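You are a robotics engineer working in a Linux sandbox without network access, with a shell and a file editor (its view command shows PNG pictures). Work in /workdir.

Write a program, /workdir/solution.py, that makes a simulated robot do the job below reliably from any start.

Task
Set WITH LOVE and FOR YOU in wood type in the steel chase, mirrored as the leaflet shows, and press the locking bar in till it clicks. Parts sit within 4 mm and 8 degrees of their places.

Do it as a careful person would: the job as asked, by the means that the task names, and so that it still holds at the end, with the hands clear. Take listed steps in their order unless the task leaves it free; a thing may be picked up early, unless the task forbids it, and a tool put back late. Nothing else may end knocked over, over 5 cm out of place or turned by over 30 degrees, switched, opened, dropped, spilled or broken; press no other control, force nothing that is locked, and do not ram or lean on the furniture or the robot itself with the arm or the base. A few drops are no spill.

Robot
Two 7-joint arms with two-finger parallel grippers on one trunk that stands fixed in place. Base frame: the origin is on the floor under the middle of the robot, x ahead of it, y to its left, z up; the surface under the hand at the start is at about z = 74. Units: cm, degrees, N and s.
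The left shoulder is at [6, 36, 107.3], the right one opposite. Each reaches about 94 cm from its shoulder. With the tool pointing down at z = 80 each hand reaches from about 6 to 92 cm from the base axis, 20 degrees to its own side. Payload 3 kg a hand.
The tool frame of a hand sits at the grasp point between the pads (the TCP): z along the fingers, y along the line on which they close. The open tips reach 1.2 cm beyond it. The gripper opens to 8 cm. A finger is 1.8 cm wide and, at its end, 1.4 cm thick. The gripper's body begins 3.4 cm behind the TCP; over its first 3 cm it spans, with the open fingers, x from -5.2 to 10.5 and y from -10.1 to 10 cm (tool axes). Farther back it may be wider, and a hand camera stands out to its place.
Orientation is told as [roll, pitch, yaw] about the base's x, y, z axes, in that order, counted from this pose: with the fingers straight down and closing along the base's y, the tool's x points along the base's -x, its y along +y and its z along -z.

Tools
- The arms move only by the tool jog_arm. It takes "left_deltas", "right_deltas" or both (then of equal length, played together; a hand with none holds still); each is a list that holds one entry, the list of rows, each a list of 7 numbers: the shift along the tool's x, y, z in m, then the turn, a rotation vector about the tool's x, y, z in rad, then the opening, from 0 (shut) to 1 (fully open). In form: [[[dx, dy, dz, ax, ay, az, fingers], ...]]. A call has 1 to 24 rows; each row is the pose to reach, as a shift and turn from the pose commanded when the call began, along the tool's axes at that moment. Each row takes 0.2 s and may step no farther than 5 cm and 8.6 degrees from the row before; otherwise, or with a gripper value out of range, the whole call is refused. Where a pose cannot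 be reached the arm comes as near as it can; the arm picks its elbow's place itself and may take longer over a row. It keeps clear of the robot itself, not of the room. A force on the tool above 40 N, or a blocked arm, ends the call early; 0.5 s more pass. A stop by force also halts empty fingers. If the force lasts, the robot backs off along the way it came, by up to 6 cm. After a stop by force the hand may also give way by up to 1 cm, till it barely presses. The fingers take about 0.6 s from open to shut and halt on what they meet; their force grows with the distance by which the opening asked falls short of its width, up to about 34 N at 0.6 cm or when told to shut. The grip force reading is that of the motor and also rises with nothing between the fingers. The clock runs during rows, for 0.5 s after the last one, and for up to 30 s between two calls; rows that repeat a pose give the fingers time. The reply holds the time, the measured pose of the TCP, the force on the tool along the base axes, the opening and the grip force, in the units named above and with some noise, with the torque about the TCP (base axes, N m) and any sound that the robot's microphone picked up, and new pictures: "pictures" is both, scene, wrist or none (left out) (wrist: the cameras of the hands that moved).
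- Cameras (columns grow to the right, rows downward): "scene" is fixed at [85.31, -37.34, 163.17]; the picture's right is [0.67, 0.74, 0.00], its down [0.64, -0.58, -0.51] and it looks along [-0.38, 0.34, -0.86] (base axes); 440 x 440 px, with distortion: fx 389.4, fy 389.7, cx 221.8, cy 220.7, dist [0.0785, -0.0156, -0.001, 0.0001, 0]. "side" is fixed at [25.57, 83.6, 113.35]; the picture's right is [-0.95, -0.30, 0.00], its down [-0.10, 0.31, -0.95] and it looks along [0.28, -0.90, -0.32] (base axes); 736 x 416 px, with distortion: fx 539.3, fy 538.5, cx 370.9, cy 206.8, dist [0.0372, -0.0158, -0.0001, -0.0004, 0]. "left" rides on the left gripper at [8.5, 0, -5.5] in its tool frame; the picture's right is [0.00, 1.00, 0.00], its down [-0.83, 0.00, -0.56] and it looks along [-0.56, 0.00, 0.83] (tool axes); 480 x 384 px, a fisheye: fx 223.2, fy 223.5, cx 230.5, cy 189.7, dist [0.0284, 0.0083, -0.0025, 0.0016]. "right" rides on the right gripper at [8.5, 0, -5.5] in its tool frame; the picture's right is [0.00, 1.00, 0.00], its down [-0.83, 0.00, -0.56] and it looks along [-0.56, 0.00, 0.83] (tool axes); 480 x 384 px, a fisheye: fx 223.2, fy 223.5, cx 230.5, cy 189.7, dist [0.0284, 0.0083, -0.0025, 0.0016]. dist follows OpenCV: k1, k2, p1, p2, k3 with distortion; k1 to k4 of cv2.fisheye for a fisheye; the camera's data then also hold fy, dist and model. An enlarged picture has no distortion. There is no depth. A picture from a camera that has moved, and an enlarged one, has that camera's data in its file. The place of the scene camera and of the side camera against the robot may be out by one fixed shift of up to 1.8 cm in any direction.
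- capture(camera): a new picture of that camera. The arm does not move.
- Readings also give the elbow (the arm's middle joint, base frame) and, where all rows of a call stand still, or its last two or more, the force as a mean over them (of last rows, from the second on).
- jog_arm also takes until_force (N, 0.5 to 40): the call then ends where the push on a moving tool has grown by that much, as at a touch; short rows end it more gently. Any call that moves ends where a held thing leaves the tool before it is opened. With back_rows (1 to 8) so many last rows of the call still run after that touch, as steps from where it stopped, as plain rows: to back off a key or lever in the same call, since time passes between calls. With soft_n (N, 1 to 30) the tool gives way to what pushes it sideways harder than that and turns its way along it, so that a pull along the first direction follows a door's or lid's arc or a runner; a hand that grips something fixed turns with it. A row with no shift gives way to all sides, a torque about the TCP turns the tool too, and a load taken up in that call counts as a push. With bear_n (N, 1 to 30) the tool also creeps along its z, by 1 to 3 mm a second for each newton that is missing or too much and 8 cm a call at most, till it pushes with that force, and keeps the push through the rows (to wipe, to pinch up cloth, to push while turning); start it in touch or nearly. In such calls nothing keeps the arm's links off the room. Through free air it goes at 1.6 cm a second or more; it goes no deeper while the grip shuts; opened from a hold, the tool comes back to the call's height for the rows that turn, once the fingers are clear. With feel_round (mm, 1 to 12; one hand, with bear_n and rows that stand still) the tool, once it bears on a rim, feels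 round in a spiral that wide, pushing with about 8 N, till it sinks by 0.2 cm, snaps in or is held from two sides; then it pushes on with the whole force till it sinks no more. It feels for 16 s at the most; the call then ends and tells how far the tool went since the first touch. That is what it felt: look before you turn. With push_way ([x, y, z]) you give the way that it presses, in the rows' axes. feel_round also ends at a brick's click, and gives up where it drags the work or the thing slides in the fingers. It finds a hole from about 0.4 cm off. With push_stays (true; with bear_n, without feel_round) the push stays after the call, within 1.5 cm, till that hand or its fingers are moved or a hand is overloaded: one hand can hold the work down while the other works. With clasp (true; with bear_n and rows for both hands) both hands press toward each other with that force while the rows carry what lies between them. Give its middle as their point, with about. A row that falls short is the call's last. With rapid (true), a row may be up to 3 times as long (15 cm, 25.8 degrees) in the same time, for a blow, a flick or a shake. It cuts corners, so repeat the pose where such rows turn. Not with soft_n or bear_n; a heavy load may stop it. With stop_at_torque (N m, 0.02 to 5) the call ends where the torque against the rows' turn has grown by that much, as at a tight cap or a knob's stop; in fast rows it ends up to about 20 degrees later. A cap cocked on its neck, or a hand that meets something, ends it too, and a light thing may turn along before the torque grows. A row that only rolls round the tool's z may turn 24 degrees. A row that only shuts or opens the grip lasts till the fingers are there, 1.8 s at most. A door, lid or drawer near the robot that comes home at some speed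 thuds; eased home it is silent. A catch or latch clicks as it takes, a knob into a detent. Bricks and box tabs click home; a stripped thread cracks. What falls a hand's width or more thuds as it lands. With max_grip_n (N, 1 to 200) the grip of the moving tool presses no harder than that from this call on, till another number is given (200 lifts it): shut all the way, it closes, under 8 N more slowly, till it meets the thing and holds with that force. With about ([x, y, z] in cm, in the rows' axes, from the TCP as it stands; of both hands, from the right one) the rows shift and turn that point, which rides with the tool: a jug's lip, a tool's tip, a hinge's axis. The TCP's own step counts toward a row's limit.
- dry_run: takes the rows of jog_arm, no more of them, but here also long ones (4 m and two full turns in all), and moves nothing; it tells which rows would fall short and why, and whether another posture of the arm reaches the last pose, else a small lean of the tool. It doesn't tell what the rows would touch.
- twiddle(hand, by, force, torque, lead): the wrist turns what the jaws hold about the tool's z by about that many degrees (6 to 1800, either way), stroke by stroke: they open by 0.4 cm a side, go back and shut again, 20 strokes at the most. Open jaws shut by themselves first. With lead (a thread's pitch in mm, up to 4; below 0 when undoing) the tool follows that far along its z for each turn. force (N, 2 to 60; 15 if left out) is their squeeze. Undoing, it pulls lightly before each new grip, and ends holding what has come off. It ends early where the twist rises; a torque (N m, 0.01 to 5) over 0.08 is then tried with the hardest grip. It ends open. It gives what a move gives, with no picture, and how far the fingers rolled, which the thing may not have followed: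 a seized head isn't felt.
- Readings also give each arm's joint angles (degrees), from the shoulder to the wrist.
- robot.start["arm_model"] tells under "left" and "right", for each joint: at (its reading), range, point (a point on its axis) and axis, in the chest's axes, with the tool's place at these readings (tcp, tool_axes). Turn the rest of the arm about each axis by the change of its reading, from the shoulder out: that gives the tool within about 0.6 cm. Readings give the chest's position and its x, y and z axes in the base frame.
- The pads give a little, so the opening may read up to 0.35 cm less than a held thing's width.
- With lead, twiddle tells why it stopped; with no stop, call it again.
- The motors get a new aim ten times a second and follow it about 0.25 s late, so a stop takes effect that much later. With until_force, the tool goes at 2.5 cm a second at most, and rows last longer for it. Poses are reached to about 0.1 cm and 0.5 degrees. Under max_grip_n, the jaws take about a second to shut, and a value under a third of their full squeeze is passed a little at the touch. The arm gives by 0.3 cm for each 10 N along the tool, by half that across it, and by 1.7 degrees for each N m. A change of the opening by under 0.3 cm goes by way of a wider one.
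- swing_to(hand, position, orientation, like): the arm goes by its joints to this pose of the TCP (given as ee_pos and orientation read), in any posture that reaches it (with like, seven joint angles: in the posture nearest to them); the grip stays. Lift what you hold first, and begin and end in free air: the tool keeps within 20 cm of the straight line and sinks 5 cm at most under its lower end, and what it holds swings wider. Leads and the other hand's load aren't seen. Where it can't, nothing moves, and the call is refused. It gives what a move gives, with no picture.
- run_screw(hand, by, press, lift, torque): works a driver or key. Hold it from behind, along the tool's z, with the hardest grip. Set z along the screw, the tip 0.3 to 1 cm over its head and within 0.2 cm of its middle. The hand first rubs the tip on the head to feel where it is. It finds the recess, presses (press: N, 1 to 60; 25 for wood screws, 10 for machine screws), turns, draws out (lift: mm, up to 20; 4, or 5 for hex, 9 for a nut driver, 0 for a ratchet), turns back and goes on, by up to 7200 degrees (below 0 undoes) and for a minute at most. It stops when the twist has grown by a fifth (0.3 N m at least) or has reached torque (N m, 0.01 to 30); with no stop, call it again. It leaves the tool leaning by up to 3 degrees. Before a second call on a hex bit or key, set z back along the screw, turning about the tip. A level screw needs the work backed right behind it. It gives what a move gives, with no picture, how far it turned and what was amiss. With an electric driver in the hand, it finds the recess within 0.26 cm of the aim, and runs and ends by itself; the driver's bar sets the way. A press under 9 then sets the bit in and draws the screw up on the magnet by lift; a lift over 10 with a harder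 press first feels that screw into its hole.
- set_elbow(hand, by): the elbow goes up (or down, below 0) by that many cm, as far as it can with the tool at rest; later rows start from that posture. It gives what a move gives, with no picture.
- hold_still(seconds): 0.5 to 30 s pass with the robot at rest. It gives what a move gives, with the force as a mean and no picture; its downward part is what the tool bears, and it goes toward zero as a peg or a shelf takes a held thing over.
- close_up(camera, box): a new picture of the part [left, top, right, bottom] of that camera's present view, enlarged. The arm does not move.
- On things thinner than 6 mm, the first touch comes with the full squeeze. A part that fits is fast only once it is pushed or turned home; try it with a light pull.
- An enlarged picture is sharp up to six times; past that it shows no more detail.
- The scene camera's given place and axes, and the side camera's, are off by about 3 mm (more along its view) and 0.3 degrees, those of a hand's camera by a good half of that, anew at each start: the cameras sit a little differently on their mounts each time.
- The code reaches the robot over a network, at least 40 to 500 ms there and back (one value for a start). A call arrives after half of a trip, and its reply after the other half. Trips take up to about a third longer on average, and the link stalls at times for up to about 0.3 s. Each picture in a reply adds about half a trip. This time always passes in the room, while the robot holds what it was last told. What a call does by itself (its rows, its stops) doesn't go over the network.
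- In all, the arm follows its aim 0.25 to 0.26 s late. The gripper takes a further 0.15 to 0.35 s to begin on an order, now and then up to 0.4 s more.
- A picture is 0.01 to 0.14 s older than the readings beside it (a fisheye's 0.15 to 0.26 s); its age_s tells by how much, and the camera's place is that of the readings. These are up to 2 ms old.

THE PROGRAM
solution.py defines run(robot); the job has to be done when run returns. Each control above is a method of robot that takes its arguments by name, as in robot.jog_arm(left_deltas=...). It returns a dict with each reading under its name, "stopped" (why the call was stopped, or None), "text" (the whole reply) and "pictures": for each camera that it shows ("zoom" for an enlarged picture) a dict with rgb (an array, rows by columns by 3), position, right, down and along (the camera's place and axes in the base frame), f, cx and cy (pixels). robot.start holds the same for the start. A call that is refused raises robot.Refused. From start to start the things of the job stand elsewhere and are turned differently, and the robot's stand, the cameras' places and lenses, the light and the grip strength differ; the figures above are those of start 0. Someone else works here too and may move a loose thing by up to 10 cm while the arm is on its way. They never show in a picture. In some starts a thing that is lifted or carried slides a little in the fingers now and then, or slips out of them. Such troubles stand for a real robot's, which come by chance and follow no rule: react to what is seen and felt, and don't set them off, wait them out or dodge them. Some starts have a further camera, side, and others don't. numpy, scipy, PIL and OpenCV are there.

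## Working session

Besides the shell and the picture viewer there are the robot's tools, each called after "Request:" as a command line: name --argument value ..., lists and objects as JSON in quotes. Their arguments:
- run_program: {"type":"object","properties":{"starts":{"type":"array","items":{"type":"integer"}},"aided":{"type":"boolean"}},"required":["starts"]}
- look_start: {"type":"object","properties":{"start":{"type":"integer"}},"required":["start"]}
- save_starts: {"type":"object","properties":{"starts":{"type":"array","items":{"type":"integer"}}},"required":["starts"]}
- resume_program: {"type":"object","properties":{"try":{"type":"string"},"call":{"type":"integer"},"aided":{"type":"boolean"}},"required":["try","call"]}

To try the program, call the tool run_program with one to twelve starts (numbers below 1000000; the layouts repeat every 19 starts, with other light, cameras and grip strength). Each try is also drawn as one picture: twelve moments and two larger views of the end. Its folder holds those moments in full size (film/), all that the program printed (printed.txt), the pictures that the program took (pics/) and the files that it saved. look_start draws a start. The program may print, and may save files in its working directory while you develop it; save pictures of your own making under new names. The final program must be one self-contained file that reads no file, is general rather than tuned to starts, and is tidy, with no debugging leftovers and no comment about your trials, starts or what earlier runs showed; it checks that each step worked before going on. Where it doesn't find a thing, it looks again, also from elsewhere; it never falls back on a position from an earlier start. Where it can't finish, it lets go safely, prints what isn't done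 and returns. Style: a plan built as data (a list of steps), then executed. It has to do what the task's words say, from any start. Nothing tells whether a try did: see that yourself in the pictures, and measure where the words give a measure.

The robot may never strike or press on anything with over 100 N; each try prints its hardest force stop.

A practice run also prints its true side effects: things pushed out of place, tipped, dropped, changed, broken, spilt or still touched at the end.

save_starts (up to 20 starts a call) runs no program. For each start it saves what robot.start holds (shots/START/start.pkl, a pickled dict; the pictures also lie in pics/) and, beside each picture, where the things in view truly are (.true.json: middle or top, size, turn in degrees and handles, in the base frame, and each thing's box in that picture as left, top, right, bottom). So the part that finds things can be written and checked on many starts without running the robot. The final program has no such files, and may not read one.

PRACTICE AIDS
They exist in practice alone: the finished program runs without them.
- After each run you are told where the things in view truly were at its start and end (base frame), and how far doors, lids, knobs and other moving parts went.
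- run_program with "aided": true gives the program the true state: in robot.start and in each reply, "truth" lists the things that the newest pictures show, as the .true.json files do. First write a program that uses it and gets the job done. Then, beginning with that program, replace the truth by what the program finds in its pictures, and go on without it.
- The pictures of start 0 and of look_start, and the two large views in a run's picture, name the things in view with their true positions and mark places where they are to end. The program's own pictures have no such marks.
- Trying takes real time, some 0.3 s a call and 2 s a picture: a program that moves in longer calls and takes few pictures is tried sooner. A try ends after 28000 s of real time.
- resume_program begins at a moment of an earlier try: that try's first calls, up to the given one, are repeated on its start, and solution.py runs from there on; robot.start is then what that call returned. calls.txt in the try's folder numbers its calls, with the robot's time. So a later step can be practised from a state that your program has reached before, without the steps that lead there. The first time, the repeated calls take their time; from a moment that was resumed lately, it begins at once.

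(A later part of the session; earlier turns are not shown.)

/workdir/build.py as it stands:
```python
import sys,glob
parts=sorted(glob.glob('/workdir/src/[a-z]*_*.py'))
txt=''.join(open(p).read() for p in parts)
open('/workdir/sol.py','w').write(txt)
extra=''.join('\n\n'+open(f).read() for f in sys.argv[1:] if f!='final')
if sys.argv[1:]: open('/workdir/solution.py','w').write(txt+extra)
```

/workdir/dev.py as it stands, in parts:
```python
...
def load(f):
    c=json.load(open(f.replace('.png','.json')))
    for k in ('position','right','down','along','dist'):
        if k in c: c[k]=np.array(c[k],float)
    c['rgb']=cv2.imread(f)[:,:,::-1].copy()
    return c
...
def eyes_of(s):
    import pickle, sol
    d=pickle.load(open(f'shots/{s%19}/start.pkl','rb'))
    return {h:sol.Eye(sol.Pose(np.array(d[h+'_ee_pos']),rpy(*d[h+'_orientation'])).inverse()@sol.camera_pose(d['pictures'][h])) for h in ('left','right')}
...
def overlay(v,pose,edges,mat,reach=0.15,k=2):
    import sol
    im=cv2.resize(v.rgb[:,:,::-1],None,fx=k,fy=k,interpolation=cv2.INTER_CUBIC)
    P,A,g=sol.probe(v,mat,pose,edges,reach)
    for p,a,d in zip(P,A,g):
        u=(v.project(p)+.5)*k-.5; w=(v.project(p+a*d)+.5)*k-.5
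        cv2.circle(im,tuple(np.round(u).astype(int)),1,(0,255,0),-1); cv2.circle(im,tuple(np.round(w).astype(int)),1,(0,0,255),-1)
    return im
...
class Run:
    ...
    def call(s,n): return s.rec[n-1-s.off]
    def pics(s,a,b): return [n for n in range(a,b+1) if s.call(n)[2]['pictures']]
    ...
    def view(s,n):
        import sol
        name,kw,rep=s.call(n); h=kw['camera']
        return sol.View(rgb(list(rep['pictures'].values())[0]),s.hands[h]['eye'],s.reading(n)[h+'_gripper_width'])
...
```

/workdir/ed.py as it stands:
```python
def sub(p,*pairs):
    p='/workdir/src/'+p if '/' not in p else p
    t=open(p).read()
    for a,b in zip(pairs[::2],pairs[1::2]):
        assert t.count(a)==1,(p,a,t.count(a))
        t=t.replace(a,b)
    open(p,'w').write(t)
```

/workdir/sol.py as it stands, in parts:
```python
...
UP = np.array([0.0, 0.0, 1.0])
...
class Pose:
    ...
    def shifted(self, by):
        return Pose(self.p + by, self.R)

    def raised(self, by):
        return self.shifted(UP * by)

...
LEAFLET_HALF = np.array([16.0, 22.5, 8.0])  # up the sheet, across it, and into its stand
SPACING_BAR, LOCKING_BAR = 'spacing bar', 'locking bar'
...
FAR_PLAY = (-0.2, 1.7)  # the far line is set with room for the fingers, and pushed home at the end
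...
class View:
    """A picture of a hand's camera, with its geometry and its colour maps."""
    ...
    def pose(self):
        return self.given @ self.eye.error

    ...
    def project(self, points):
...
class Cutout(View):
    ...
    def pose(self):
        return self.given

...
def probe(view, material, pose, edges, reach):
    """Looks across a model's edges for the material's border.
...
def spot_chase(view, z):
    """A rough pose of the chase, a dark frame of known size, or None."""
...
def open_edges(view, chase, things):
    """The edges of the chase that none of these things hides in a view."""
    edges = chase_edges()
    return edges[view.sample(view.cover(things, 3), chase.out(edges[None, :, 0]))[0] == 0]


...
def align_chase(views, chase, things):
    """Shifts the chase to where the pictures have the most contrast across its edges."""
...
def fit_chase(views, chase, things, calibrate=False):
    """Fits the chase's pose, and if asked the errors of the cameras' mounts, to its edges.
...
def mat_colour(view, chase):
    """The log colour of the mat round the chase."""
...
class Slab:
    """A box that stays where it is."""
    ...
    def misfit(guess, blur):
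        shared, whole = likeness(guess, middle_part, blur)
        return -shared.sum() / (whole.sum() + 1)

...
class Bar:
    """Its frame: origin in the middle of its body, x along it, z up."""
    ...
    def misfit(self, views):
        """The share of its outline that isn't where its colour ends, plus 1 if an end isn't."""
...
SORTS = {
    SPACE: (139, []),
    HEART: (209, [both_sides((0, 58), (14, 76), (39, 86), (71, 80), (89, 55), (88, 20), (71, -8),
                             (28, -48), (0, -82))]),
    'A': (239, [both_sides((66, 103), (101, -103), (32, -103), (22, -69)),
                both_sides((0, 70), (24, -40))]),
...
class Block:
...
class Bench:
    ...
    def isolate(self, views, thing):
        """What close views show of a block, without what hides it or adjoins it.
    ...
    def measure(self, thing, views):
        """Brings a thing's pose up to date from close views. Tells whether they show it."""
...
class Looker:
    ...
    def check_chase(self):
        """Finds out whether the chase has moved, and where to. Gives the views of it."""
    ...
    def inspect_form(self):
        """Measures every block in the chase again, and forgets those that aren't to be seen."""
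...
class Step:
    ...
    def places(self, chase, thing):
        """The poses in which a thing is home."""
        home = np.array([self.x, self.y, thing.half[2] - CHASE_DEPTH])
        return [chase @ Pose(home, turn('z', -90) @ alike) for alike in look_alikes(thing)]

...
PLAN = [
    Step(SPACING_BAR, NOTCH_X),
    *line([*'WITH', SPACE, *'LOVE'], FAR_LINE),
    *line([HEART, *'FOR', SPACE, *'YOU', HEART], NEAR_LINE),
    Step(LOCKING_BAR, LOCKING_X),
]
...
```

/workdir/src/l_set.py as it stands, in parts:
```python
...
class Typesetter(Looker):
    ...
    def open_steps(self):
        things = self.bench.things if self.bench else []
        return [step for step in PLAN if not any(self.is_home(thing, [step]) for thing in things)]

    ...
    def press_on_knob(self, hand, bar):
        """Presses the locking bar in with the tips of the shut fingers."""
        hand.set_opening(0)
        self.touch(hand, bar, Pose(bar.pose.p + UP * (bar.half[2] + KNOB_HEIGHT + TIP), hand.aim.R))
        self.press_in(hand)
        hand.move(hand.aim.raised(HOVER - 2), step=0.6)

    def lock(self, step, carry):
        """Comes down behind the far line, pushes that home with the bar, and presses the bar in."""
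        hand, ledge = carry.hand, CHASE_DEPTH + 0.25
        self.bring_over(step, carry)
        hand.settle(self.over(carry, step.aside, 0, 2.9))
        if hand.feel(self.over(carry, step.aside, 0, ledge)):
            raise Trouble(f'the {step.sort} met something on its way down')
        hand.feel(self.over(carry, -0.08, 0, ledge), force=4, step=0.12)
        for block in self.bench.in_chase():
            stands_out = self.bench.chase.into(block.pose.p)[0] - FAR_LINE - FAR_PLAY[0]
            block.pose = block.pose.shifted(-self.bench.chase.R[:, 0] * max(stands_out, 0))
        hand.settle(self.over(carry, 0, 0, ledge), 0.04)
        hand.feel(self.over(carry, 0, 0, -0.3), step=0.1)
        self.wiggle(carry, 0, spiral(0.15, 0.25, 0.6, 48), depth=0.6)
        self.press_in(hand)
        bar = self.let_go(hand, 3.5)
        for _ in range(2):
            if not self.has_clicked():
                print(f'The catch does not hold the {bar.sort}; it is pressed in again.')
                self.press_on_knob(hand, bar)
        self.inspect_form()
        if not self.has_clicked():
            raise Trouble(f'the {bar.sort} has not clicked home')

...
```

View /workdir/w/a.png

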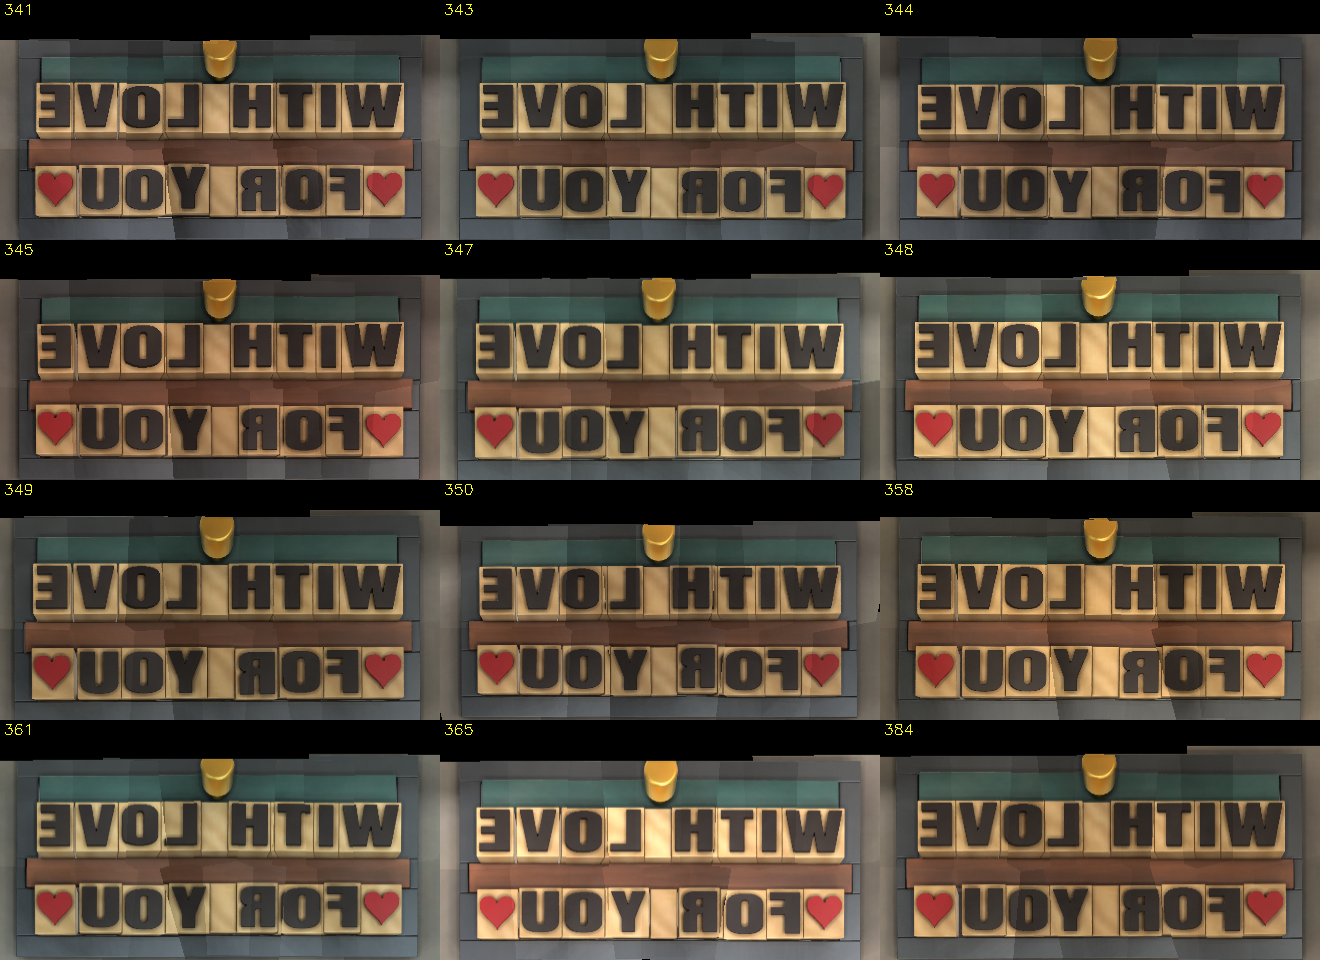

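```bash
cd /workdir; ls runs/033_start365/pics | grep png | sort -n | head -22 | tr '\n' ' '; cat > t84.py <<'EOF'
"""end offsets of all 18 blocks from a clean run's pictures: against the first chase pose and against the chase refitted at the end"""
from dev import *
from sol import *
np.set_printoptions(precision=2,suppress=True,linewidth=200)
for run in sys.argv[1:]:
    s=int(run.split('start')[1]); E=eyes_of(s)
    fs=sorted((f for f in glob.glob(f'runs/{run}/pics/*.png') if '/000_' not in f),key=lambda f:int(f.split('/')[-1].split('_')[0]))
    caps={}; CV=[]; hand=None; ch=None
    for f in fs:
        if 'zoom' not in f:
            if 'left' in caps: break
            hand='left' if 'left' in f else 'right'; caps[hand]=View(load(f),E[hand],8.0)
        else: CV.append(View(load(f),E[hand],8.0))
    ch=spot_chase(caps['right'],76.1)
    for h in E: E[h].tint=mat_colour(caps[h],ch)
    ch=align_chase(CV,ch,[]); ch,err=fit_chase(CV,ch.raised(76.1-ch.p[2]),[],True)
    b=Bench(ch,Slab(Pose(np.array([200,0,0.])),LEAFLET_HALF),Slab(Pose(ch.p-UP*1.65),np.array([15,30,.45])))
    for st in PLAN[1:-1]:
        t=Block(st.sort,None); t.pose=st.places(ch,t)[0].shifted(-ch.R[:,0]*0.2*(st.x>0)); b.things.append(t)
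    blocks=list(b.things)
    for st in (PLAN[0],PLAN[-1]):
        t=Bar(st.sort,None); t.pose=st.places(ch,t)[0]; b.things.append(t)
    cs=[load(f) for f in fs[-18:]]
    best=None
    for h in E:
        V=[View(c,E[h],8.0) for c in cs]; P=[]; M=[]
        for t in blocks:
            v=min(V,key=lambda v:np.linalg.norm(v.project(t.pose.p)-v.size/2)); was=t.pose
            ok=b.measure(t,[v]); P.append(t.pose); M.append(t.misfit(b.isolate([v],t))); t.pose=was
        if best is None or np.mean(M)<best[0]: best=np.mean(M),h,V,P,M
    _,h,V,P,M=best
    for t,p in zip(blocks,P): t.pose=p
    ch2,err2=fit_chase(V,ch,b.things)
    print(run,h,'chase',ch.p,'moved',ch2.p-ch.p,'err',round(err,3),round(err2,3),'worst misfit',round(max(M),2),blocks[int(np.argmax(M))].sort)
    for name,c in (('first',ch),('refit',ch2)):
        offs=[]
        for st,t in zip(PLAN[1:-1],blocks):
            o=(t.pose.p-st.places(c,t)[0].p)@c.R; o[0]-=np.clip(o[0],*FAR_PLAY) if st.x>0 else 0; offs.append(np.linalg.norm(o))
        print('  ',name,' '.join(f'{t.sort[:2]}:{o:.2f}' for t,o in zip(blocks,offs)))
EOF
OMP_NUM_THREADS=1 python3 t84.py 033_start365 033_start384 033_start350 033_start349
```

```text
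000_left.png 000_right.png 000_scene.png 000_side.png 003_right.png 006_right.png 010_right.png 011_zoom.png 014_zoom.png 018_zoom.png 021_zoom.png 025_zoom.png 032_left.png 033_zoom.png 037_zoom.png 041_zoom.png 044_zoom.png 048_zoom.png 058_left.png 059_zoom.png 060_zoom.png 062_zoom.png 033_start365 right chase [58.37 -4.5  76.1 ] moved [-0.18 -0.05 -0.  ] err 0.014 0.006 worst misfit 0.08 space
   first W:0.33 I:0.30 T:0.31 H:0.31 sp:0.28 L:0.33 O:0.39 V:0.30 E:0.27 he:0.25 F:0.25 O:0.30 R:0.22 sp:0.23 Y:0.18 O:0.22 U:0.21 he:0.26
   refit W:0.09 I:0.08 T:0.11 H:0.13 sp:0.13 L:0.17 O:0.23 V:0.15 E:0.16 he:0.03 F:0.04 O:0.11 R:0.08 sp:0.06 Y:0.02 O:0.06 U:0.07 he:0.13
033_start384 right chase [58.28 -4.45 76.1 ] moved [-0.01  0.06  0.  ] err 0.012 0.035 worst misfit 0.07 heart
   first W:0.19 I:0.18 T:0.17 H:0.16 sp:0.17 L:0.17 O:0.19 V:0.16 E:0.18 he:0.11 F:0.15 O:0.10 R:0.17 sp:0.15 Y:0.18 O:0.21 U:0.19 he:0.21
   refit W:0.31 I:0.26 T:0.24 H:0.20 sp:0.17 L:0.18 O:0.17 V:0.16 E:0.18 he:0.25 F:0.26 O:0.17 R:0.20 sp:0.15 Y:0.15 O:0.15 U:0.15 he:0.12
033_start350 right chase [53.26 -9.53 76.1 ] moved [-0.02 -0.04 -0.  ] err 0.014 0.021 worst misfit 0.09 O
   first W:0.10 I:0.11 T:0.13 H:0.18 sp:0.09 L:0.23 O:0.26 V:0.23 E:0.19 he:0.16 F:0.14 O:0.17 R:0.15 sp:0.13 Y:0.21 O:0.18 U:0.15 he:0.06
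   refit W:0.01 I:0.03 T:0.06 H:0.12 sp:0.10 L:0.18 O:0.22 V:0.21 E:0.20 he:0.08 F:0.07 O:0.12 R:0.14 sp:0.11 Y:0.19 O:0.17 U:0.15 he:0.08
033_start349 right chase [63.31  0.59 76.1 ] moved [-0.15 -0.11  0.  ] err 0.013 0.01 worst misfit 0.07 U
   first W:0.25 I:0.24 T:0.23 H:0.26 sp:0.20 L:0.26 O:0.31 V:0.26 E:0.21 he:0.24 F:0.24 O:0.24 R:0.28 sp:0.19 Y:0.21 O:0.28 U:0.29 he:0.23
   refit W:0.08 I:0.07 T:0.07 H:0.08 sp:0.12 L:0.08 O:0.15 V:0.08 E:0.03 he:0.07 F:0.06 O:0.06 R:0.11 sp:0.09 Y:0.04 O:0.08 U:0.09 he:0.12
```

```bash
cd /workdir; cat > w/e.py <<'EOF'
from ed import sub
sub('l_set.py', '''                self.press_on_knob(hand, bar)
        self.inspect_form()
''', '''                self.press_on_knob(hand, bar)
        self.proofread()
''', '''    def lock(self, step, carry):
''', '''    def proofread(self):
        """Checks the lines. If a block seems off, it may be the chase that has shifted."""
        self.inspect_form()
        if any(step.sort in SORTS for step in self.open_steps()):
            self.check_chase()
            self.inspect_form()

    def lock(self, step, carry):
''')
EOF
PYTHONPATH=. python3 w/e.py; export OMP_NUM_THREADS=1; echo STOP_STEP=99 > w/opt.py; python3 build.py; python3 build.py dbg.py w/opt.py; python3 mock.py 012_start6 2>&1 | tail -3
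cat > w/x2.py <<'EOF'
def _proof(self, _f=Typesetter.proofread):
    was = self.bench.chase
    self.bench.chase = was.shifted(np.array([0.22, 0.25, 0]))
    _f(self)
    print('TEST: chase pose falsified by 0.22, 0.25; after the check it is off the earlier pose by', self.bench.chase.p - was.p, 'sounds', self.sounds)
Typesetter.proofread = _proof
EOF
python3 build.py dbg.py w/opt.py w/x2.py; python3 -c "import solution"; sed -n 60,120p dbg.py | cut -c1-170
```

```text
012_start6 [] sim 814 cpu 3 over type, detours [0, 6]
        if t not in _S.get('seen', []): LOG('    ', _d(t))
    _S['seen'] = self.bench.things + self.bench.lumps
def _save(name):
    s = _S['setter']; _pk.dump(dict(n=_S['n'], bench=_plain(s.bench), hands=_plain(s.hands)), open(name, 'wb'))
_mis = {}
for _c in (Block, Bar):
    def _m(self, views, _f=_c.misfit):
        r = _f(self, views); _mis['last'] = r; _mis.setdefault('all', []).append(round(float(r), 2)); return r
    _c.misfit = _m
_wrap(Looker, 'find_fixtures', lambda s, r: LOG('chase', _d(s.bench.chase), 'leaflet', _d(s.bench.leaflet)))
_wrap(Looker, 'measure_chase', lambda s, r: LOG('chase', s.bench.chase.p, heading(s.bench.chase.R[:, 0]), [(h.eye.error.p, np.degrees(to_rotvec(h.eye.error.R))) for h in 
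_wrap(Looker, 'check_chase', lambda s, r: LOG('chase', s.bench.chase.p, heading(s.bench.chase.R[:, 0])))
def _ar(self, views, _f=Bench.add_rider):
    n = len(self.things); _f(self, views)
    if len(self.things) > n: LOG('RIDER', _d(self.things[-1]))
Bench.add_rider = _ar
_wrap(Looker, 'survey', lambda s, r, *a: (LOG('mat', s.bench.chase.into(s.bench.mat.pose.p), s.bench.mat.half, 'table', s.bench.chase.into(s.bench.table.pose.p), s.bench.
def _fc(views, chase, things, calibrate=False, _f=fit_chase):
    r = _f(views, chase, things, calibrate)
    if _S['setter'].bench.mat: LOG('chase fit', len(views), r[0].p, round(heading(r[0].R[:, 0]), 2), round(r[1], 3))
    return r
fit_chase = _fc
def _insp(self, _f=Looker.inspect_form):
    was = [(t, t.pose) for t in self.bench.in_chase()]; _mis['all'] = []
    if was: LOG('> inspect')
    _f(self); C = self.bench.chase
    if was: LOG('inspect', '; '.join(f"{t.sort[:2]} " + (f"{(t.pose.p - p.p)[0]:.2f},{(t.pose.p - p.p)[1]:.2f} {wrap(heading(t.pose.R[:,0]) - heading(p.R[:,0])):.0f}" if 
Looker.inspect_form = _insp
_wrap(Looker, 'study', lambda s, r, t: LOG('=', _d(r), f"mf {_mis.get('last',9):.2f}"))
_wrap(Looker, 'confirm', lambda s, r, h, t: LOG('=', r, _d(t), 'in chase', s.bench.chase.into(t.pose.p), f"mf {_mis.get('last',9):.2f}"))
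def _lip(self, step, hand, opening, _f=Typesetter.leave_in_place):
    t = hand.load.sort
    try: _f(self, step, hand, opening)
    finally: LOG('left', t, _d(self.bench.things[-1]), self.bench.chase.into(self.bench.things[-1].pose.p), f"mf {_mis.get('last',9):.2f}")
Typesetter.leave_in_place = _lip
def _lih(self, hand, _f=Looker.look_in_hand):
    a = hand.load.pose; _mis['all'] = []
    try: _f(self, hand)
    finally: LOG('in hand: moved', hand.load.pose.p - a.p, np.degrees(to_rotvec(hand.load.pose.R @ a.R.T)), 'w', hand.width, 'mf', _mis['all'][0], _mis['last'])
Looker.look_in_hand = _lih
_wrap(Typesetter, 'look_into_place', lambda s, r, st: LOG('=', st not in s.open_steps(), _mis['all'][-6:]))
def _meas(self, thing, views, _f=Bench.measure):
    r = _f(self, thing, views)
    if views: thing.misfit(self.isolate(views, thing))
    return r
Bench.measure = _meas
for _n in ('draw_out', 'pick', 'stage', 'put_down', 'clear_hands'): _wrap(Typesetter, _n)
def _wig(self, carry, *a, _f=Typesetter.wiggle, **k):
    LOG('wiggle from', round(self.height(carry), 2), 'at', self.bench.chase.R.T @ (carry.hand.held().pose.p - carry.target.p))
    r = _f(self, carry, *a, **k); LOG('wiggle ->', r, self.bench.chase.R.T @ (carry.hand.held().pose.p - carry.target.p)); return r
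Typesetter.wiggle = _wig
def _carry_out(self, step, _f=Typesetter.carry_out):
    k = [s is step for s in PLAN].index(True); _S['k'] = k
    if k >= STOP_STEP: self.setbacks += [step] * 9; raise Trouble('dev stop')
    if step not in self.setbacks: _save(f'state{k:02d}.pkl')
    LOG('==== STEP', k, step.sort, np.round([step.x, step.y], 2))
    try: return _f(self, step)
    except Trouble as e: LOG('!!', e); raise
Typesetter.carry_out = _carry_out
def _bring(self, step, carry, _f=Typesetter.bring_over):
    _f(self, step, carry)
```

Request:
run_program --starts '[377,376,370,403]'

```text
start 377: the program ran to its end; ended at 1213 s after 1132 calls; force stops 0; side effects: none; picture: runs/034_start377/film.png
truly, at the start (base frame, cm): spacing bar middle [40.2, -2.3, 75.5], turned 89.0 degrees; letter w block middle [52.7, -14.5, 76.1], turned 176.0 degrees; letter i block middle [34.8, -19.5, 76.1], turned -96.0 degrees; letter t block middle [34.6, -34.1, 75.2], turned -100.0 degrees; letter h block middle [60.7, 12.4, 75.2], turned -51.0 degrees; space block middle [55.1, -24.5, 75.9], turned 162.0 degrees; letter l block middle [48.7, -28.0, 76.1], turned -132.0 degrees; letter o block middle [57.4, -0.4, 76.1], turned -152.0 degrees; letter v block middle [54.6, -36.0, 75.2], turned -123.0 degrees; letter e block middle [31.5, 26.9, 76.1], turned -68.0 degrees; heart block middle [28.4, -11.1, 75.2], turned -44.0 degrees; letter f block middle [27.4, -16.3, 75.2], turned -152.0 degrees; letter o block middle [40.6, 36.9, 75.2], turned -148.0 degrees; letter r block middle [57.0, 28.3, 76.1], turned -113.0 degrees; space block middle [61.5, -21.7, 75.0], turned 3.0 degrees; letter y block middle [62.7, 26.5, 75.2], turned 48.0 degrees
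truly, at the end (base frame, cm): spacing bar middle [47.2, 0.5, 75.8], turned 90.0 degrees; letter w block middle [49.2, -7.2, 76.4], turned -90.0 degrees; letter i block middle [49.2, -4.9, 76.4], turned -90.0 degrees; letter t block middle [49.2, -3.3, 76.4], turned -90.0 degrees; letter h block middle [49.2, -1.2, 76.4], turned -90.0 degrees; space block middle [49.2, 0.6, 76.2], turned -90.0 degrees; letter l block middle [49.2, 2.3, 76.4], turned -90.0 degrees; letter o block middle [49.2, 4.3, 76.4], turned -90.0 degrees; letter v block middle [49.2, 6.6, 76.4], turned -90.0 degrees; letter e block middle [49.2, 8.7, 76.4], turned -90.0 degrees; heart block middle [45.1, 8.8, 76.4], turned -90.0 degrees; letter f block middle [45.0, -5.6, 76.4], turned -90.0 degrees; letter o block middle [45.1, 4.3, 76.4], turned -90.0 degrees; letter r block middle [45.1, -1.4, 76.4], turned -90.0 degrees; space block middle [45.1, 0.4, 76.2], turned 90.0 degrees; letter y block middle [45.1, 2.1, 76.4], turned -90.0 degrees
Trouble: the Y slipped out of the fingers.
Trouble: the locking bar slipped out of the fingers.
TEST: chase pose falsified by 0.22, 0.25; after the check it is off the earlier pose by [0.22 0.25 0.  ] sounds ['snap']
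Not in place: W, I, T, H, space, L, O, V, E, heart, F, O, R, space, Y, O, U, heart.

start 376: the program ran to its end; ended at 1561 s after 1218 calls; force stops 0; side effects: none; picture: runs/034_start376/film.png
truly, at the start (base frame, cm): spacing bar middle [41.9, -11.2, 75.5], turned -89.0 degrees; letter w block middle [60.1, 22.1, 76.1], turned -45.0 degrees; letter i block middle [64.9, -16.5, 74.6], turned -49.0 degrees; letter t block middle [55.6, -38.3, 75.0], turned 104.0 degrees; letter h block middle [43.4, 23.3, 76.1], turned -24.0 degrees; space block middle [39.2, -26.5, 75.9], turned 125.0 degrees; letter l block middle [45.4, -40.9, 75.2], turned 9.0 degrees; letter o block middle [65.4, 12.3, 75.2], turned -118.0 degrees; letter v block middle [31.6, -18.8, 75.2], turned -65.0 degrees; letter e block middle [44.9, 12.6, 76.1], turned 8.0 degrees; heart block middle [36.3, -39.8, 75.2], turned -140.0 degrees; letter f block middle [74.5, -30.5, 75.2], turned 78.0 degrees; letter o block middle [39.7, 31.7, 75.2], turned -90.0 degrees; letter r block middle [54.3, 11.5, 76.1], turned 68.0 degrees; space block middle [39.2, -32.7, 75.9], turned 59.0 degrees; letter y block middle [44.3, 31.3, 75.2], turned -171.0 degrees
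truly, at the end (base frame, cm): spacing bar middle [52.3, -4.5, 75.8], turned -90.0 degrees; letter w block middle [54.4, -12.2, 76.4], turned -90.0 degrees; letter i block middle [54.4, -9.9, 76.4], turned -90.0 degrees; letter t block middle [54.4, -8.3, 76.4], turned -90.0 degrees; letter h block middle [54.4, -6.2, 76.4], turned -90.0 degrees; space block middle [54.4, -4.4, 76.2], turned 90.0 degrees; letter l block middle [54.4, -2.7, 76.4], turned -90.0 degrees; letter o block middle [50.1, -0.8, 76.4], turned -91.0 degrees; letter v block middle [54.4, 1.6, 76.4], turned -90.0 degrees; letter e block middle [54.4, 3.8, 76.4], turned -90.0 degrees; heart block middle [50.2, 3.8, 76.4], turned -90.0 degrees; letter f block middle [50.2, -10.7, 76.4], turned -90.0 degrees; letter o block middle [54.4, -0.6, 76.4], turned -90.0 degrees; letter r block middle [50.2, -6.5, 76.4], turned -90.0 degrees; space block middle [50.1, -4.7, 76.2], turned 90.0 degrees; letter y block middle [50.1, -2.9, 76.4], turned -91.0 degrees
Trouble: the spacing bar slipped out of the fingers.
Trouble: the locking bar slipped out of the fingers.
TEST: chase pose falsified by 0.22, 0.25; after the check it is off the earlier pose by [-0.07 -0.01  0.  ] sounds ['snap']
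Both lines are set and locked.

start 370: the program ran to its end; ended at 1858 s after 1478 calls; force stops 0; side effects: none; picture: runs/034_start370/film.png
truly, at the start (base frame, cm): spacing bar middle [42.9, 0.5, 75.5], turned -89.0 degrees; letter w block middle [64.9, -15.0, 75.6], turned 18.0 degrees; letter i block middle [31.7, 11.9, 75.2], turned 79.0 degrees; letter t block middle [32.2, -21.9, 75.3], turned 93.0 degrees; letter h block middle [43.2, 26.1, 76.1], turned -137.0 degrees; space block middle [53.7, -26.5, 75.9], turned 121.0 degrees; letter l block middle [33.1, -27.4, 74.9], turned -110.0 degrees; letter o block middle [49.4, 33.7, 75.1], turned -122.0 degrees; letter v block middle [59.6, -36.1, 75.2], turned 17.0 degrees; letter e block middle [62.3, -3.7, 76.1], turned 174.0 degrees; heart block middle [66.6, -28.6, 75.2], turned 26.0 degrees; letter f block middle [44.5, -16.5, 76.1], turned 167.0 degrees; letter o block middle [65.4, 24.1, 75.2], turned -23.0 degrees; letter r block middle [36.4, 20.2, 76.1], turned -170.0 degrees; space block middle [45.4, -21.1, 75.9], turned -81.0 degrees; letter y block middle [55.0, 16.0, 76.1], turned 118.0 degrees
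truly, at the end (base frame, cm): spacing bar middle [52.3, 0.4, 75.8], turned -90.0 degrees; letter w block middle [54.4, -7.2, 76.4], turned -90.0 degrees; letter i block middle [54.4, -4.9, 76.4], turned 90.0 degrees; letter t block middle [54.4, -3.3, 76.4], turned -90.0 degrees; letter h block middle [54.4, -1.2, 76.4], turned -90.0 degrees; space block middle [54.4, 0.6, 76.2], turned -90.0 degrees; letter l block middle [54.4, 2.3, 76.4], turned -90.0 degrees; letter o block middle [50.2, 4.2, 76.4], turned 90.0 degrees; letter v block middle [54.4, 6.6, 76.4], turned -90.0 degrees; letter e block middle [54.4, 8.8, 76.4], turned -90.0 degrees; heart block middle [50.2, 8.7, 76.4], turned -90.0 degrees; letter f block middle [50.2, -5.7, 76.4], turned -90.0 degrees; letter o block middle [50.2, -3.7, 76.4], turned -90.0 degrees; letter r block middle [50.2, -1.5, 76.4], turned -90.0 degrees; space block middle [50.2, 0.2, 76.2], turned 90.0 degrees; letter y block middle [50.2, 2.0, 76.4], turned -90.0 degrees
Trouble: the W has slid in the fingers.
Trouble: the F slipped out of the fingers.
Trouble: the F slipped out of the fingers.
TEST: chase pose falsified by 0.22, 0.25; after the check it is off the earlier pose by [-0.01  0.    0.  ] sounds ['snap']
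Both lines are set and locked.

start 403: the program ran to its end; ended at 2151 s after 1775 calls; force stops 0; side effects: none; picture: runs/034_start403/film.png
truly, at the start (base frame, cm): spacing bar middle [39.2, -25.1, 74.6], turned 88.0 degrees; letter w block middle [71.4, 24.6, 75.2], turned -151.0 degrees; letter i block middle [43.0, -32.1, 76.1], turned 109.0 degrees; letter t block middle [64.1, -39.8, 75.2], turned -69.0 degrees; letter h block middle [54.9, 11.6, 76.1], turned 10.0 degrees; space block middle [45.5, 11.6, 75.9], turned 100.0 degrees; letter l block middle [44.6, -42.4, 75.2], turned -54.0 degrees; letter o block middle [44.3, 19.8, 76.1], turned -46.0 degrees; letter v block middle [71.0, -23.0, 75.1], turned 10.0 degrees; letter e block middle [70.2, -2.5, 75.2], turned -67.0 degrees; heart block middle [67.2, -11.5, 76.1], turned 114.0 degrees; letter f block middle [71.0, -31.3, 75.2], turned -72.0 degrees; letter o block middle [44.7, 31.5, 75.2], turned -120.0 degrees; letter r block middle [39.1, 10.7, 75.7], turned -56.0 degrees; space block middle [60.4, -33.9, 75.9], turned -56.0 degrees; letter y block middle [61.6, 29.9, 75.2], turned 142.0 degrees
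truly, at the end (base frame, cm): spacing bar middle [57.1, -4.5, 75.8], turned 90.0 degrees; letter w block middle [59.1, -12.2, 76.4], turned -90.0 degrees; letter i block middle [59.1, -10.0, 76.4], turned -90.0 degrees; letter t block middle [59.1, -8.3, 76.4], turned -90.0 degrees; letter h block middle [59.1, -6.2, 76.4], turned -90.0 degrees; space block middle [55.0, -4.8, 76.2], turned 90.0 degrees; letter l block middle [59.1, -2.7, 76.4], turned -90.0 degrees; letter o block middle [59.1, -0.7, 76.4], turned -90.0 degrees; letter v block middle [59.1, 1.6, 76.4], turned -90.0 degrees; letter e block middle [59.1, 3.7, 76.4], turned -90.0 degrees; heart block middle [55.0, 3.6, 76.4], turned -90.0 degrees; letter f block middle [54.9, -10.8, 76.4], turned -90.0 degrees; letter o block middle [54.9, -0.9, 76.4], turned 90.0 degrees; letter r block middle [54.9, -6.6, 76.4], turned -90.0 degrees; space block middle [59.1, -4.4, 76.2], turned -90.0 degrees; letter y block middle [55.0, -3.1, 76.4], turned -90.0 degrees
Trouble: the Y slipped out of the fingers.
Trouble: the Y has slid in the fingers.
Trouble: the Y has slid in the fingers.
Trouble: the O has slid in the fingers.
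TEST: chase pose falsified by 0.22, 0.25; after the check it is off the earlier pose by [-0.23 -0.03  0.  ] sounds ['snap']
Both lines are set and locked.
```

```bash
cd /workdir; tail -42 runs/034_start377/log.txt | sed 's/np.float64//g' | cut -c1-250; echo ======; grep -n -B12 -A2 "!! the locking" runs/034_start376/log.txt | sed 's/np.float64//g' | cut -c1-220; grep "chase fit" runs/034_*/log.txt | cut -c1-140
```

```text
[ 889 1006.9]    jog {'until_force': 3.0} [31.4   2.46 77.5 ] [ 0.2  0.  13. ] F [-0.2  0.1 -0.4] w 3.22 
[ 897 1016.0]   jog {} [40.53 13.97 83.68] [-0.1  0.1  8.3] F [ 1.2 -0.8 -1.7] w 0.0 stopped in row 7 (right hand): the held thing left the tool; the commanded pose is now the
[ 898 1016.8] !! the locking bar slipped out of the fingers
[ 898 1016.8] > clear_hands
[ 898 1016.8] > check_chase
[ 932 1047.3]  chase fit 10 [48.32  0.49 76.11] -0.42 0.021
[ 932 1047.3] chase [48.33  0.51 76.11] -0.2890857594178618
[ 932 1047.3] > inspect
[ 957 1058.2] inspect sp 0.00,0.00 0; W 0.01,0.03 -0; I -0.01,0.01 0; T -0.01,0.00 -0; H 0.02,-0.07 0; sp -0.01,0.00 0; L -0.01,0.04 0; O 0.04,-0.01 -0; V -0.00,-0.02 0; E 0.02,-0.02 -0; he 0.00,0.01 -0; F 0.00,0.01 -0; O -0.01,0.00 0; R -0.01,0.01 0
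[ 957 1058.2] > survey
[ 981 1082.3] mat [-3.89  0.02 -1.65] [14.02 30.96  0.45] table [13.13  0.13 -0.  ] [36.88 51.88 50.  ]
[ 981 1082.3]      Y@[45.24  2.03 76.27] tilt0 yaw-90.2
[ 981 1082.3]      O@[45.25  4.18 76.27] tilt0 yaw-90.0
[ 981 1082.3]      U@[45.16  6.37 76.27] tilt0 yaw-89.9
[ 981 1082.3]      heart@[45.32  8.67 76.27] tilt0 yaw-90.0
[ 981 1082.3]      locking bar@[32.74  4.56 75.51] tilt0 yaw101.2
[ 981 1082.3] ==== STEP 19 locking bar [3.4 0. ]
[ 981 1082.3] > inspect
[1007 1097.2] inspect sp 0.00,0.00 0; W 0.01,-0.06 0; I 0.01,0.01 0; T 0.02,-0.00 -0; H 0.00,0.06 -0; sp -0.02,0.02 0; L 0.00,-0.04 0; O -0.01,0.03 0; V -0.03,0.04 -0; E -0.00,0.03 -0; he -0.02,-0.00 0; F -0.02,0.00 -0; O -0.01,0.00 -0; R 0.01,-0.02 
[1008 1097.2] > pick left locking bar@[32.74  4.56 75.51] tilt0 yaw101.2 take [32.5   4.51 77.66] yaw-168.8 lean-0.0 roll-0.0 open3.2 leave [51.98  0.49 77.96] yaw-0.3 lean-0.0 roll0.0
[1010 1103.8]  > confirm left locking bar@[32.74  4.56 75.51] tilt0 yaw101.2
[1013 1103.8]  = True locking bar@[32.77  4.26 75.51] tilt0 yaw101.3 in chase [-15.58   3.67  -0.6 ] mf 0.14
[1018 1109.7]    jog {'until_force': 3.0} [32.56  4.3  77.72] [   0.1    0.  -168.7] F [-1.2 -0.8  0. ] w 3.24 
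[1030 1123.6] in hand: moved [-0.1   0.02  0.15] [-0.05  0.24  0.54] w 1.52 mf 0.05 0.051724137931034475
[1034 1129.0]   jog {'until_force': 3.0} [53.69  0.58 79.37] [ 0.1 -0.4  0.1] F [-0.9  0.9  0. ] w 1.52 
[1035 1133.2]   jog {'until_force': 4} [51.68  0.6  79.29] [ 0.1 -0.6  0. ] F [ 2.5  0.5 -0.5] w 1.52 
[1039 1139.8] SOUND ['heard: snap']
[1039 1139.8]   jog {'until_force': 3.0} [51.82  0.53 77.98] [-0.1 -0.3  0.2] F [ 3.2 -0.2 -2. ] w 1.52 stopped in row 15 (left hand): the force on the tool changed by as much as was asked; the 
[1040 1140.6] wiggle from -0.15 at [ 0.    0.05 -0.15]
[1040 1140.6] wiggle -> None [ 0.    0.05 -0.15]
[1041 1141.9]   jog {'bear_n': 3} [51.82  0.53 77.97] [-0.1 -0.3  0.2] F [0.9 3.  3.2] w 1.52 
[1045 1147.3] > inspect
[1069 1153.7] inspect sp 0.00,0.00 0; W -0.23,0.07 0; I -0.24,-0.01 0; T -0.24,0.01 0; H -0.24,-0.02 0; sp -0.31,0.00 0; L -0.25,0.02 0; O -0.24,-0.01 -0; V -0.27,0.00 1; E -0.28,0.00 1; he -0.12,0.02 0; F -0.12,0.01 0; O -0.15,-0.01 0; R -0.14,0.03 
[1069 1153.7] > check_chase
[1106 1198.0]  chase fit 10 [48.19  0.55 76.11] -0.44 0.045
[1106 1198.0]  chase fit 10 [48.19  0.55 76.11] -0.44 0.048
[1106 1198.0] chase [48.55  0.76 76.11] -0.2890857594178618
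[1106 1198.0] > inspect
[1131 1209.1] inspect sp 0.00,0.00 0; W -0.01,0.02 0; I 0.01,0.01 0; T 0.01,0.01 0; H 0.00,0.01 -0; sp 0.02,0.02 0; L -0.00,0.01 0; O -0.04,-0.02 -0; V -0.01,-0.02 0; E -0.01,-0.03 0; he 0.01,0.00 -0; F 0.02,0.00 0; O 0.02,0.01 0; R -0.00,-0.02 -0; s
[1131 1209.1] > clear_hands
[1132 1213.1] > clear_hands
[1132 1213.1] cpu 39.737075067
======
353-[ 929 1274.7] wiggle -> None [-0.04  0.02  0.1 ]
354-[ 930 1275.8]   jog {'until_force': 8} [50.24  3.76 77.92] [ 0.1 -0.3 89.6] F [-0.9  0.8  0.1] w 2.43 
355-[ 935 1281.2] left heart heart@[50.21  3.63 76.26] tilt0 yaw-90.2 [-3.12  8.17  0.16] mf 0.05
356-[ 935 1281.2] ==== STEP 19 locking bar [3.4 0. ]
357-[ 935 1281.2] > inspect
358-[ 959 1292.1] inspect sp 0.00,0.00 0; W 0.46,-0.04 1; I 0.01,-0.06 0; T 0.42,-0.00 -0; H 0.44,-0.08 -0; sp 0.19,0.00 0; L 0.27,-0.20 -0; O -0.02,-0.29 0; V 0.59,-0.17 0; E -0.01,-0.12 -0; he -0.02,-0.11 0; F -0.03,0.
359-[ 960 1292.1]   dry right hand would fall short: row 5, 6, 7, 8 (row 5: joint 7 at its end (1 is at the shoulder); short by 0.7 cm and 56.0 degrees; another posture of the arm reaches the last pose)
360-[ 964 1300.9]   dry right hand would fall short: row 5, 6, 7, 8 (row 5: joint 7 at its end (1 is at the shoulder); short by 1.9 cm and 55.0 degrees; another posture of the arm reaches the last pose)
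361-[ 965 1300.9] > pick right locking bar@[37.65 -0.57 75.5 ] tilt0 yaw93.3 take [37.9  -0.56 77.65] yaw3.3 lean-0.0 roll-0.0 open3.2 leave [56.95 -4.57 77.95] yaw-0.2 lean-0.0 roll-0.0
362-[ 966 1304.8]  > confirm right locking bar@[37.65 -0.57 75.5 ] tilt0 yaw93.3
363-[ 969 1304.8]  = True locking bar@[37.68 -0.57 75.5 ] tilt0 yaw93.5 in chase [-15.63   3.93  -0.6 ] mf 0.05
364-[ 974 1312.2]    jog {'until_force': 3.0} [37.87 -0.52 77.55] [0.3 0.1 3.6] F [-0.4 -0.5  0.3] w 3.14 
365:[ 982 1324.0] !! the locking bar slipped out of the fingers
366-[ 982 1324.0] > clear_hands
367-[ 982 1324.0] > check_chase
runs/034_start370/log.txt:[ 289  346.3]  chase fit 10 [53.31  0.48 76.12] -0.0 0.016
runs/034_start370/log.txt:[ 752  980.5]  chase fit 10 [53.33  0.45 76.12] 0.03 0.02
runs/034_start370/log.txt:[ 897 1153.8]  chase fit 10 [53.33  0.47 76.12] -0.04 0.017
runs/034_start370/log.txt:[1449 1836.2]  chase fit 10 [53.3   0.48 76.12] 0.11 0.016
runs/034_start370/log.txt:[1449 1836.2]  chase fit 10 [53.3   0.48 76.12] 0.11 0.016
runs/034_start376/log.txt:[ 167  184.9]  chase fit 10 [53.28 -4.56 76.1 ] -0.13 0.026
runs/034_start376/log.txt:[1016 1359.6]  chase fit 10 [53.29 -4.58 76.1 ] -0.14 0.02
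runs/034_start376/log.txt:[1186 1525.2]  chase fit 10 [53.23 -4.56 76.1 ] -0.15 0.019
runs/034_start376/log.txt:[1186 1525.2]  chase fit 10 [53.23 -4.57 76.1 ] -0.14 0.018
runs/034_start377/log.txt:[ 686  807.4]  chase fit 10 [48.31  0.47 76.11] -0.35 0.028
runs/034_start377/log.txt:[ 932 1047.3]  chase fit 10 [48.32  0.49 76.11] -0.42 0.021
runs/034_start377/log.txt:[1106 1198.0]  chase fit 10 [48.19  0.55 76.11] -0.44 0.045
runs/034_start377/log.txt:[1106 1198.0]  chase fit 10 [48.19  0.55 76.11] -0.44 0.048
runs/034_start403/log.txt:[1010 1279.7]  chase fit 10 [58.33 -4.43 76.11] 0.12 0.02
runs/034_start403/log.txt:[1220 1532.6]  chase fit 10 [58.31 -4.41 76.11] 0.11 0.019
runs/034_start403/log.txt:[1340 1672.1]  chase fit 10 [58.33 -4.43 76.11] 0.12 0.021
runs/034_start403/log.txt:[1487 1845.2]  chase fit 10 [58.32 -4.4  76.11] 0.06 0.017
runs/034_start403/log.txt:[1744 2119.0]  chase fit 10 [58.07 -4.5  76.11] 0.18 0.033
runs/034_start403/log.txt:[1744 2119.0]  chase fit 10 [58.07 -4.48 76.11] 0.17 0.038
```

```bash
cd /workdir; grep "chase fit" runs/*/log.txt | awk '{print $NF}' | sort -g | awk '{a[NR]=$1} END{print NR; for(i=1;i<=20;i++) printf "%s ", a[int(NR*i/20)]; print ""}'; grep "chase fit" runs/*/log.txt | awk '$NF>0.031 || $NF=="inf"' | cut -c1-140
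cat > t85.py <<'EOF'
from dev import *
from sol import *
np.set_printoptions(precision=3,suppress=True,linewidth=200)
R=Run('034_start377'); b=R.bench
for lo,hi in ((899,932),(1070,1106)):
    V=[R.view(n) for n in R.pics(lo,hi) if R.call(n)[0]=='close_up']
    things=b.things if lo>1000 else [t for t in b.things if t.sort!=LOCKING_BAR]
    c,e=fit_chase(V,b.chase,things); print(c.p,e); ims=[]
    for v in V:
        ed=open_edges(v,c,things); P,A,g=probe(v,'dark',c,ed,0.1); c1,e1=fit_chase([v],c,things)
        print(len(g),round(np.median(np.abs(g)),3),round(np.median(g),3),c1.p-c.p,round(e1,3))
        ims.append(cv2.resize(overlay(v,c,ed,'dark',0.1,1),(400,400)))
cv2.imwrite('w/a.png',np.vstack([np.hstack(ims[:4]),np.hstack(ims[5:9])]))
EOF
OMP_NUM_THREADS=1 python3 t85.py
```

```text
356
0.006 0.014 0.016 0.016 0.017 0.019 0.019 0.019 0.02 0.021 0.021 0.022 0.023 0.024 0.025 0.026 0.028 0.032 0.044 inf 
runs/012_start0/log.txt:[ 706 1057.1] chase fit 1 [-0.02  0.42 -0.  ] -0.25 inf
runs/012_start0/log.txt:[ 766 1132.2] chase fit 5 [ 0.29 -0.17 -0.  ] -0.04 0.032
runs/012_start3/log.txt:[ 140  137.0] chase fit 1 [-0.11  0.16 -0.  ] -0.11 inf
runs/012_start3/log.txt:[ 318  363.9] chase fit 5 [ 0.32 -0.17 -0.  ] -0.09 0.052
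runs/012_start3/log.txt:[ 650  781.9] chase fit 5 [ 0.    0.01 -0.  ] -0.1 0.038
runs/012_start6/log.txt:[ 237  275.1] chase fit 1 [0.   0.08 0.  ] -0.45 inf
runs/012_start6/log.txt:[ 282  324.3] chase fit 1 [-0.    0.09  0.  ] -0.06 inf
runs/012_start6/log.txt:[ 358  419.2] chase fit 1 [ 0.07 -0.04 -0.  ] -0.13 inf
runs/012_start6/log.txt:[ 471  559.9] chase fit 1 [-0.06  1.09 -0.  ] -1.18 0.035
runs/012_start9/log.txt:[ 307  427.7] chase fit 1 [ 0.02 -0.08 -0.  ] -0.32 inf
runs/015_start4/log.txt:[ 222  253.2]  chase fit 10 [57.12 -4.45 76.1 ] -0.2 0.057
runs/015_start4/log.txt:[ 222  253.2]  chase fit 10 [57.11 -4.47 76.1 ] -0.15 0.045
runs/015_start4/log.txt:[ 340  431.0]  chase fit 10 [57.11 -4.47 76.1 ] -0.23 0.048
runs/015_start4/log.txt:[ 454  595.4]  chase fit 10 [57.13 -4.43 76.1 ] -0.23 0.047
runs/015_start4/log.txt:[ 566  759.9]  chase fit 10 [57.12 -4.45 76.1 ] -0.2 0.033
runs/015_start4/log.txt:[ 679  925.4]  chase fit 10 [57.12 -4.46 76.1 ] -0.16 0.035
runs/015_start4/log.txt:[ 679  925.4]  chase fit 10 [57.12 -4.48 76.1 ] -0.19 0.032
runs/015_start4/log.txt:[ 791 1086.6]  chase fit 10 [57.15 -4.42 76.1 ] -0.23 0.039
runs/015_start5/log.txt:[ 202  252.5]  chase fit 10 [62.09  0.49 76.12] 0.11 0.047
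runs/015_start5/log.txt:[ 202  252.5]  chase fit 10 [62.08  0.49 76.12] 0.05 0.04
runs/015_start5/log.txt:[ 313  407.9]  chase fit 10 [62.07  0.47 76.12] 0.07 0.048
runs/015_start5/log.txt:[ 423  555.9]  chase fit 10 [62.11  0.52 76.12] 0.09 0.041
runs/015_start5/log.txt:[ 649  873.7]  chase fit 10 [62.13  0.53 76.12] -0.0 0.036
runs/015_start5/log.txt:[ 759 1027.8]  chase fit 10 [62.11  0.53 76.12] 0.12 0.044
runs/015_start5/log.txt:[ 759 1027.8]  chase fit 10 [62.1   0.53 76.12] 0.05 0.037
runs/019_start113/log.txt:[1305 1807.7]  chase fit 10 [54.65  0.51 76.1 ] -0.1 0.033
runs/019_start113/log.txt:[1811 2588.5]  chase fit 10 [57.19  0.83 76.1 ] 0.24 0.043
runs/019_start113/log.txt:[1914 2741.6]  chase fit 10 [57.18  0.82 76.1 ] 0.16 0.037
runs/019_start113/log.txt:[2161 3120.2]  chase fit 10 [56.61  0.83 76.1 ] 1.09 0.047
runs/019_start113/log.txt:[2366 3455.2]  chase fit 10 [56.66  0.86 76.1 ] 0.92 0.054
runs/019_start113/log.txt:[2567 3805.7]  chase fit 10 [56.61  0.83 76.1 ] 0.9 0.048
runs/022_start204/log.txt:[ 437  537.1]  chase fit 10 [53.29  0.44 76.11] -0.14 0.032
runs/022_start204/log.txt:[ 847 1047.0]  chase fit 10 [53.27  0.41 76.11] -0.23 0.037
runs/022_start204/log.txt:[1048 1285.9]  chase fit 10 [53.3   0.43 76.11] -0.25 0.034
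runs/023_start207/log.txt:[1760 2278.1]  chase fit 10 [48.28  0.45 76.12] -0.0 0.032
runs/027_start304/log.txt:[ 967 1401.2]  chase fit 10 [63.27  0.51 76.1 ] -0.02 0.032
runs/029_start0/log.txt:[ 430  620.7]  chase fit 10 [63.29  0.51 76.11] -0.09 0.033
runs/034_start377/log.txt:[1106 1198.0]  chase fit 10 [48.19  0.55 76.11] -0.44 0.045
runs/034_start377/log.txt:[1106 1198.0]  chase fit 10 [48.19  0.55 76.11] -0.44 0.048
runs/034_start403/log.txt:[1744 2119.0]  chase fit 10 [58.07 -4.5  76.11] 0.18 0.033
runs/034_start403/log.txt:[1744 2119.0]  chase fit 10 [58.07 -4.48 76.11] 0.17 0.038
[48.325  0.493 76.11 ] 0.02290211330915155
50 0.013 0.011 [ 0.005  0.104 -0.   ] 0.007
105 0.025 -0.02 [-0.06  -0.023 -0.   ] 0.013
81 0.023 -0.023 [ 0.02  -0.089 -0.   ] 0.016
94 0.015 0.006 [-0.017 -0.019  0.   ] 0.008
63 0.018 0.017 [-0.021  0.021 -0.   ] 0.006
52 0.032 0.029 [ 0.042  0.055 -0.   ] 0.002
97 0.025 -0.013 [ 0.049 -0.001 -0.   ] 0.01
66 0.033 0.01 [-0.051  0.301  0.   ] 0.008
42 0.009 0.009 [-0.004  0.042 -0.   ] 0.002
36 0.026 -0.011 [-0.012  0.023 -0.   ] 0.011
[48.189  0.554 76.11 ] 0.048979990786750756
58 0.062 0.062 [0.062 0.138 0.   ] 0.011
84 0.084 -0.084 [-0.177 -0.111 -0.   ] 0.019
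49 0.009 -0.001 [ 0.021  0.093 -0.   ] 0.004
58 0.021 0.02 [0.003 0.024 0.   ] 0.006
38 0.015 0.015 [ 0.     0.016 -0.   ] 0.005
40 0.063 -0.063 [-0.094  0.088 -0.   ] 0.002
73 0.078 -0.078 [-0.105 -0.118 -0.   ] 0.01
27 0.009 0.002 [-0.065 -0.052 -0.   ] 0.012
3 0.012 0.012 [ 0.168 -0.375 -0.   ] inf
3 0.068 -0.068 [-0.   -0.03 -0.  ] inf
```

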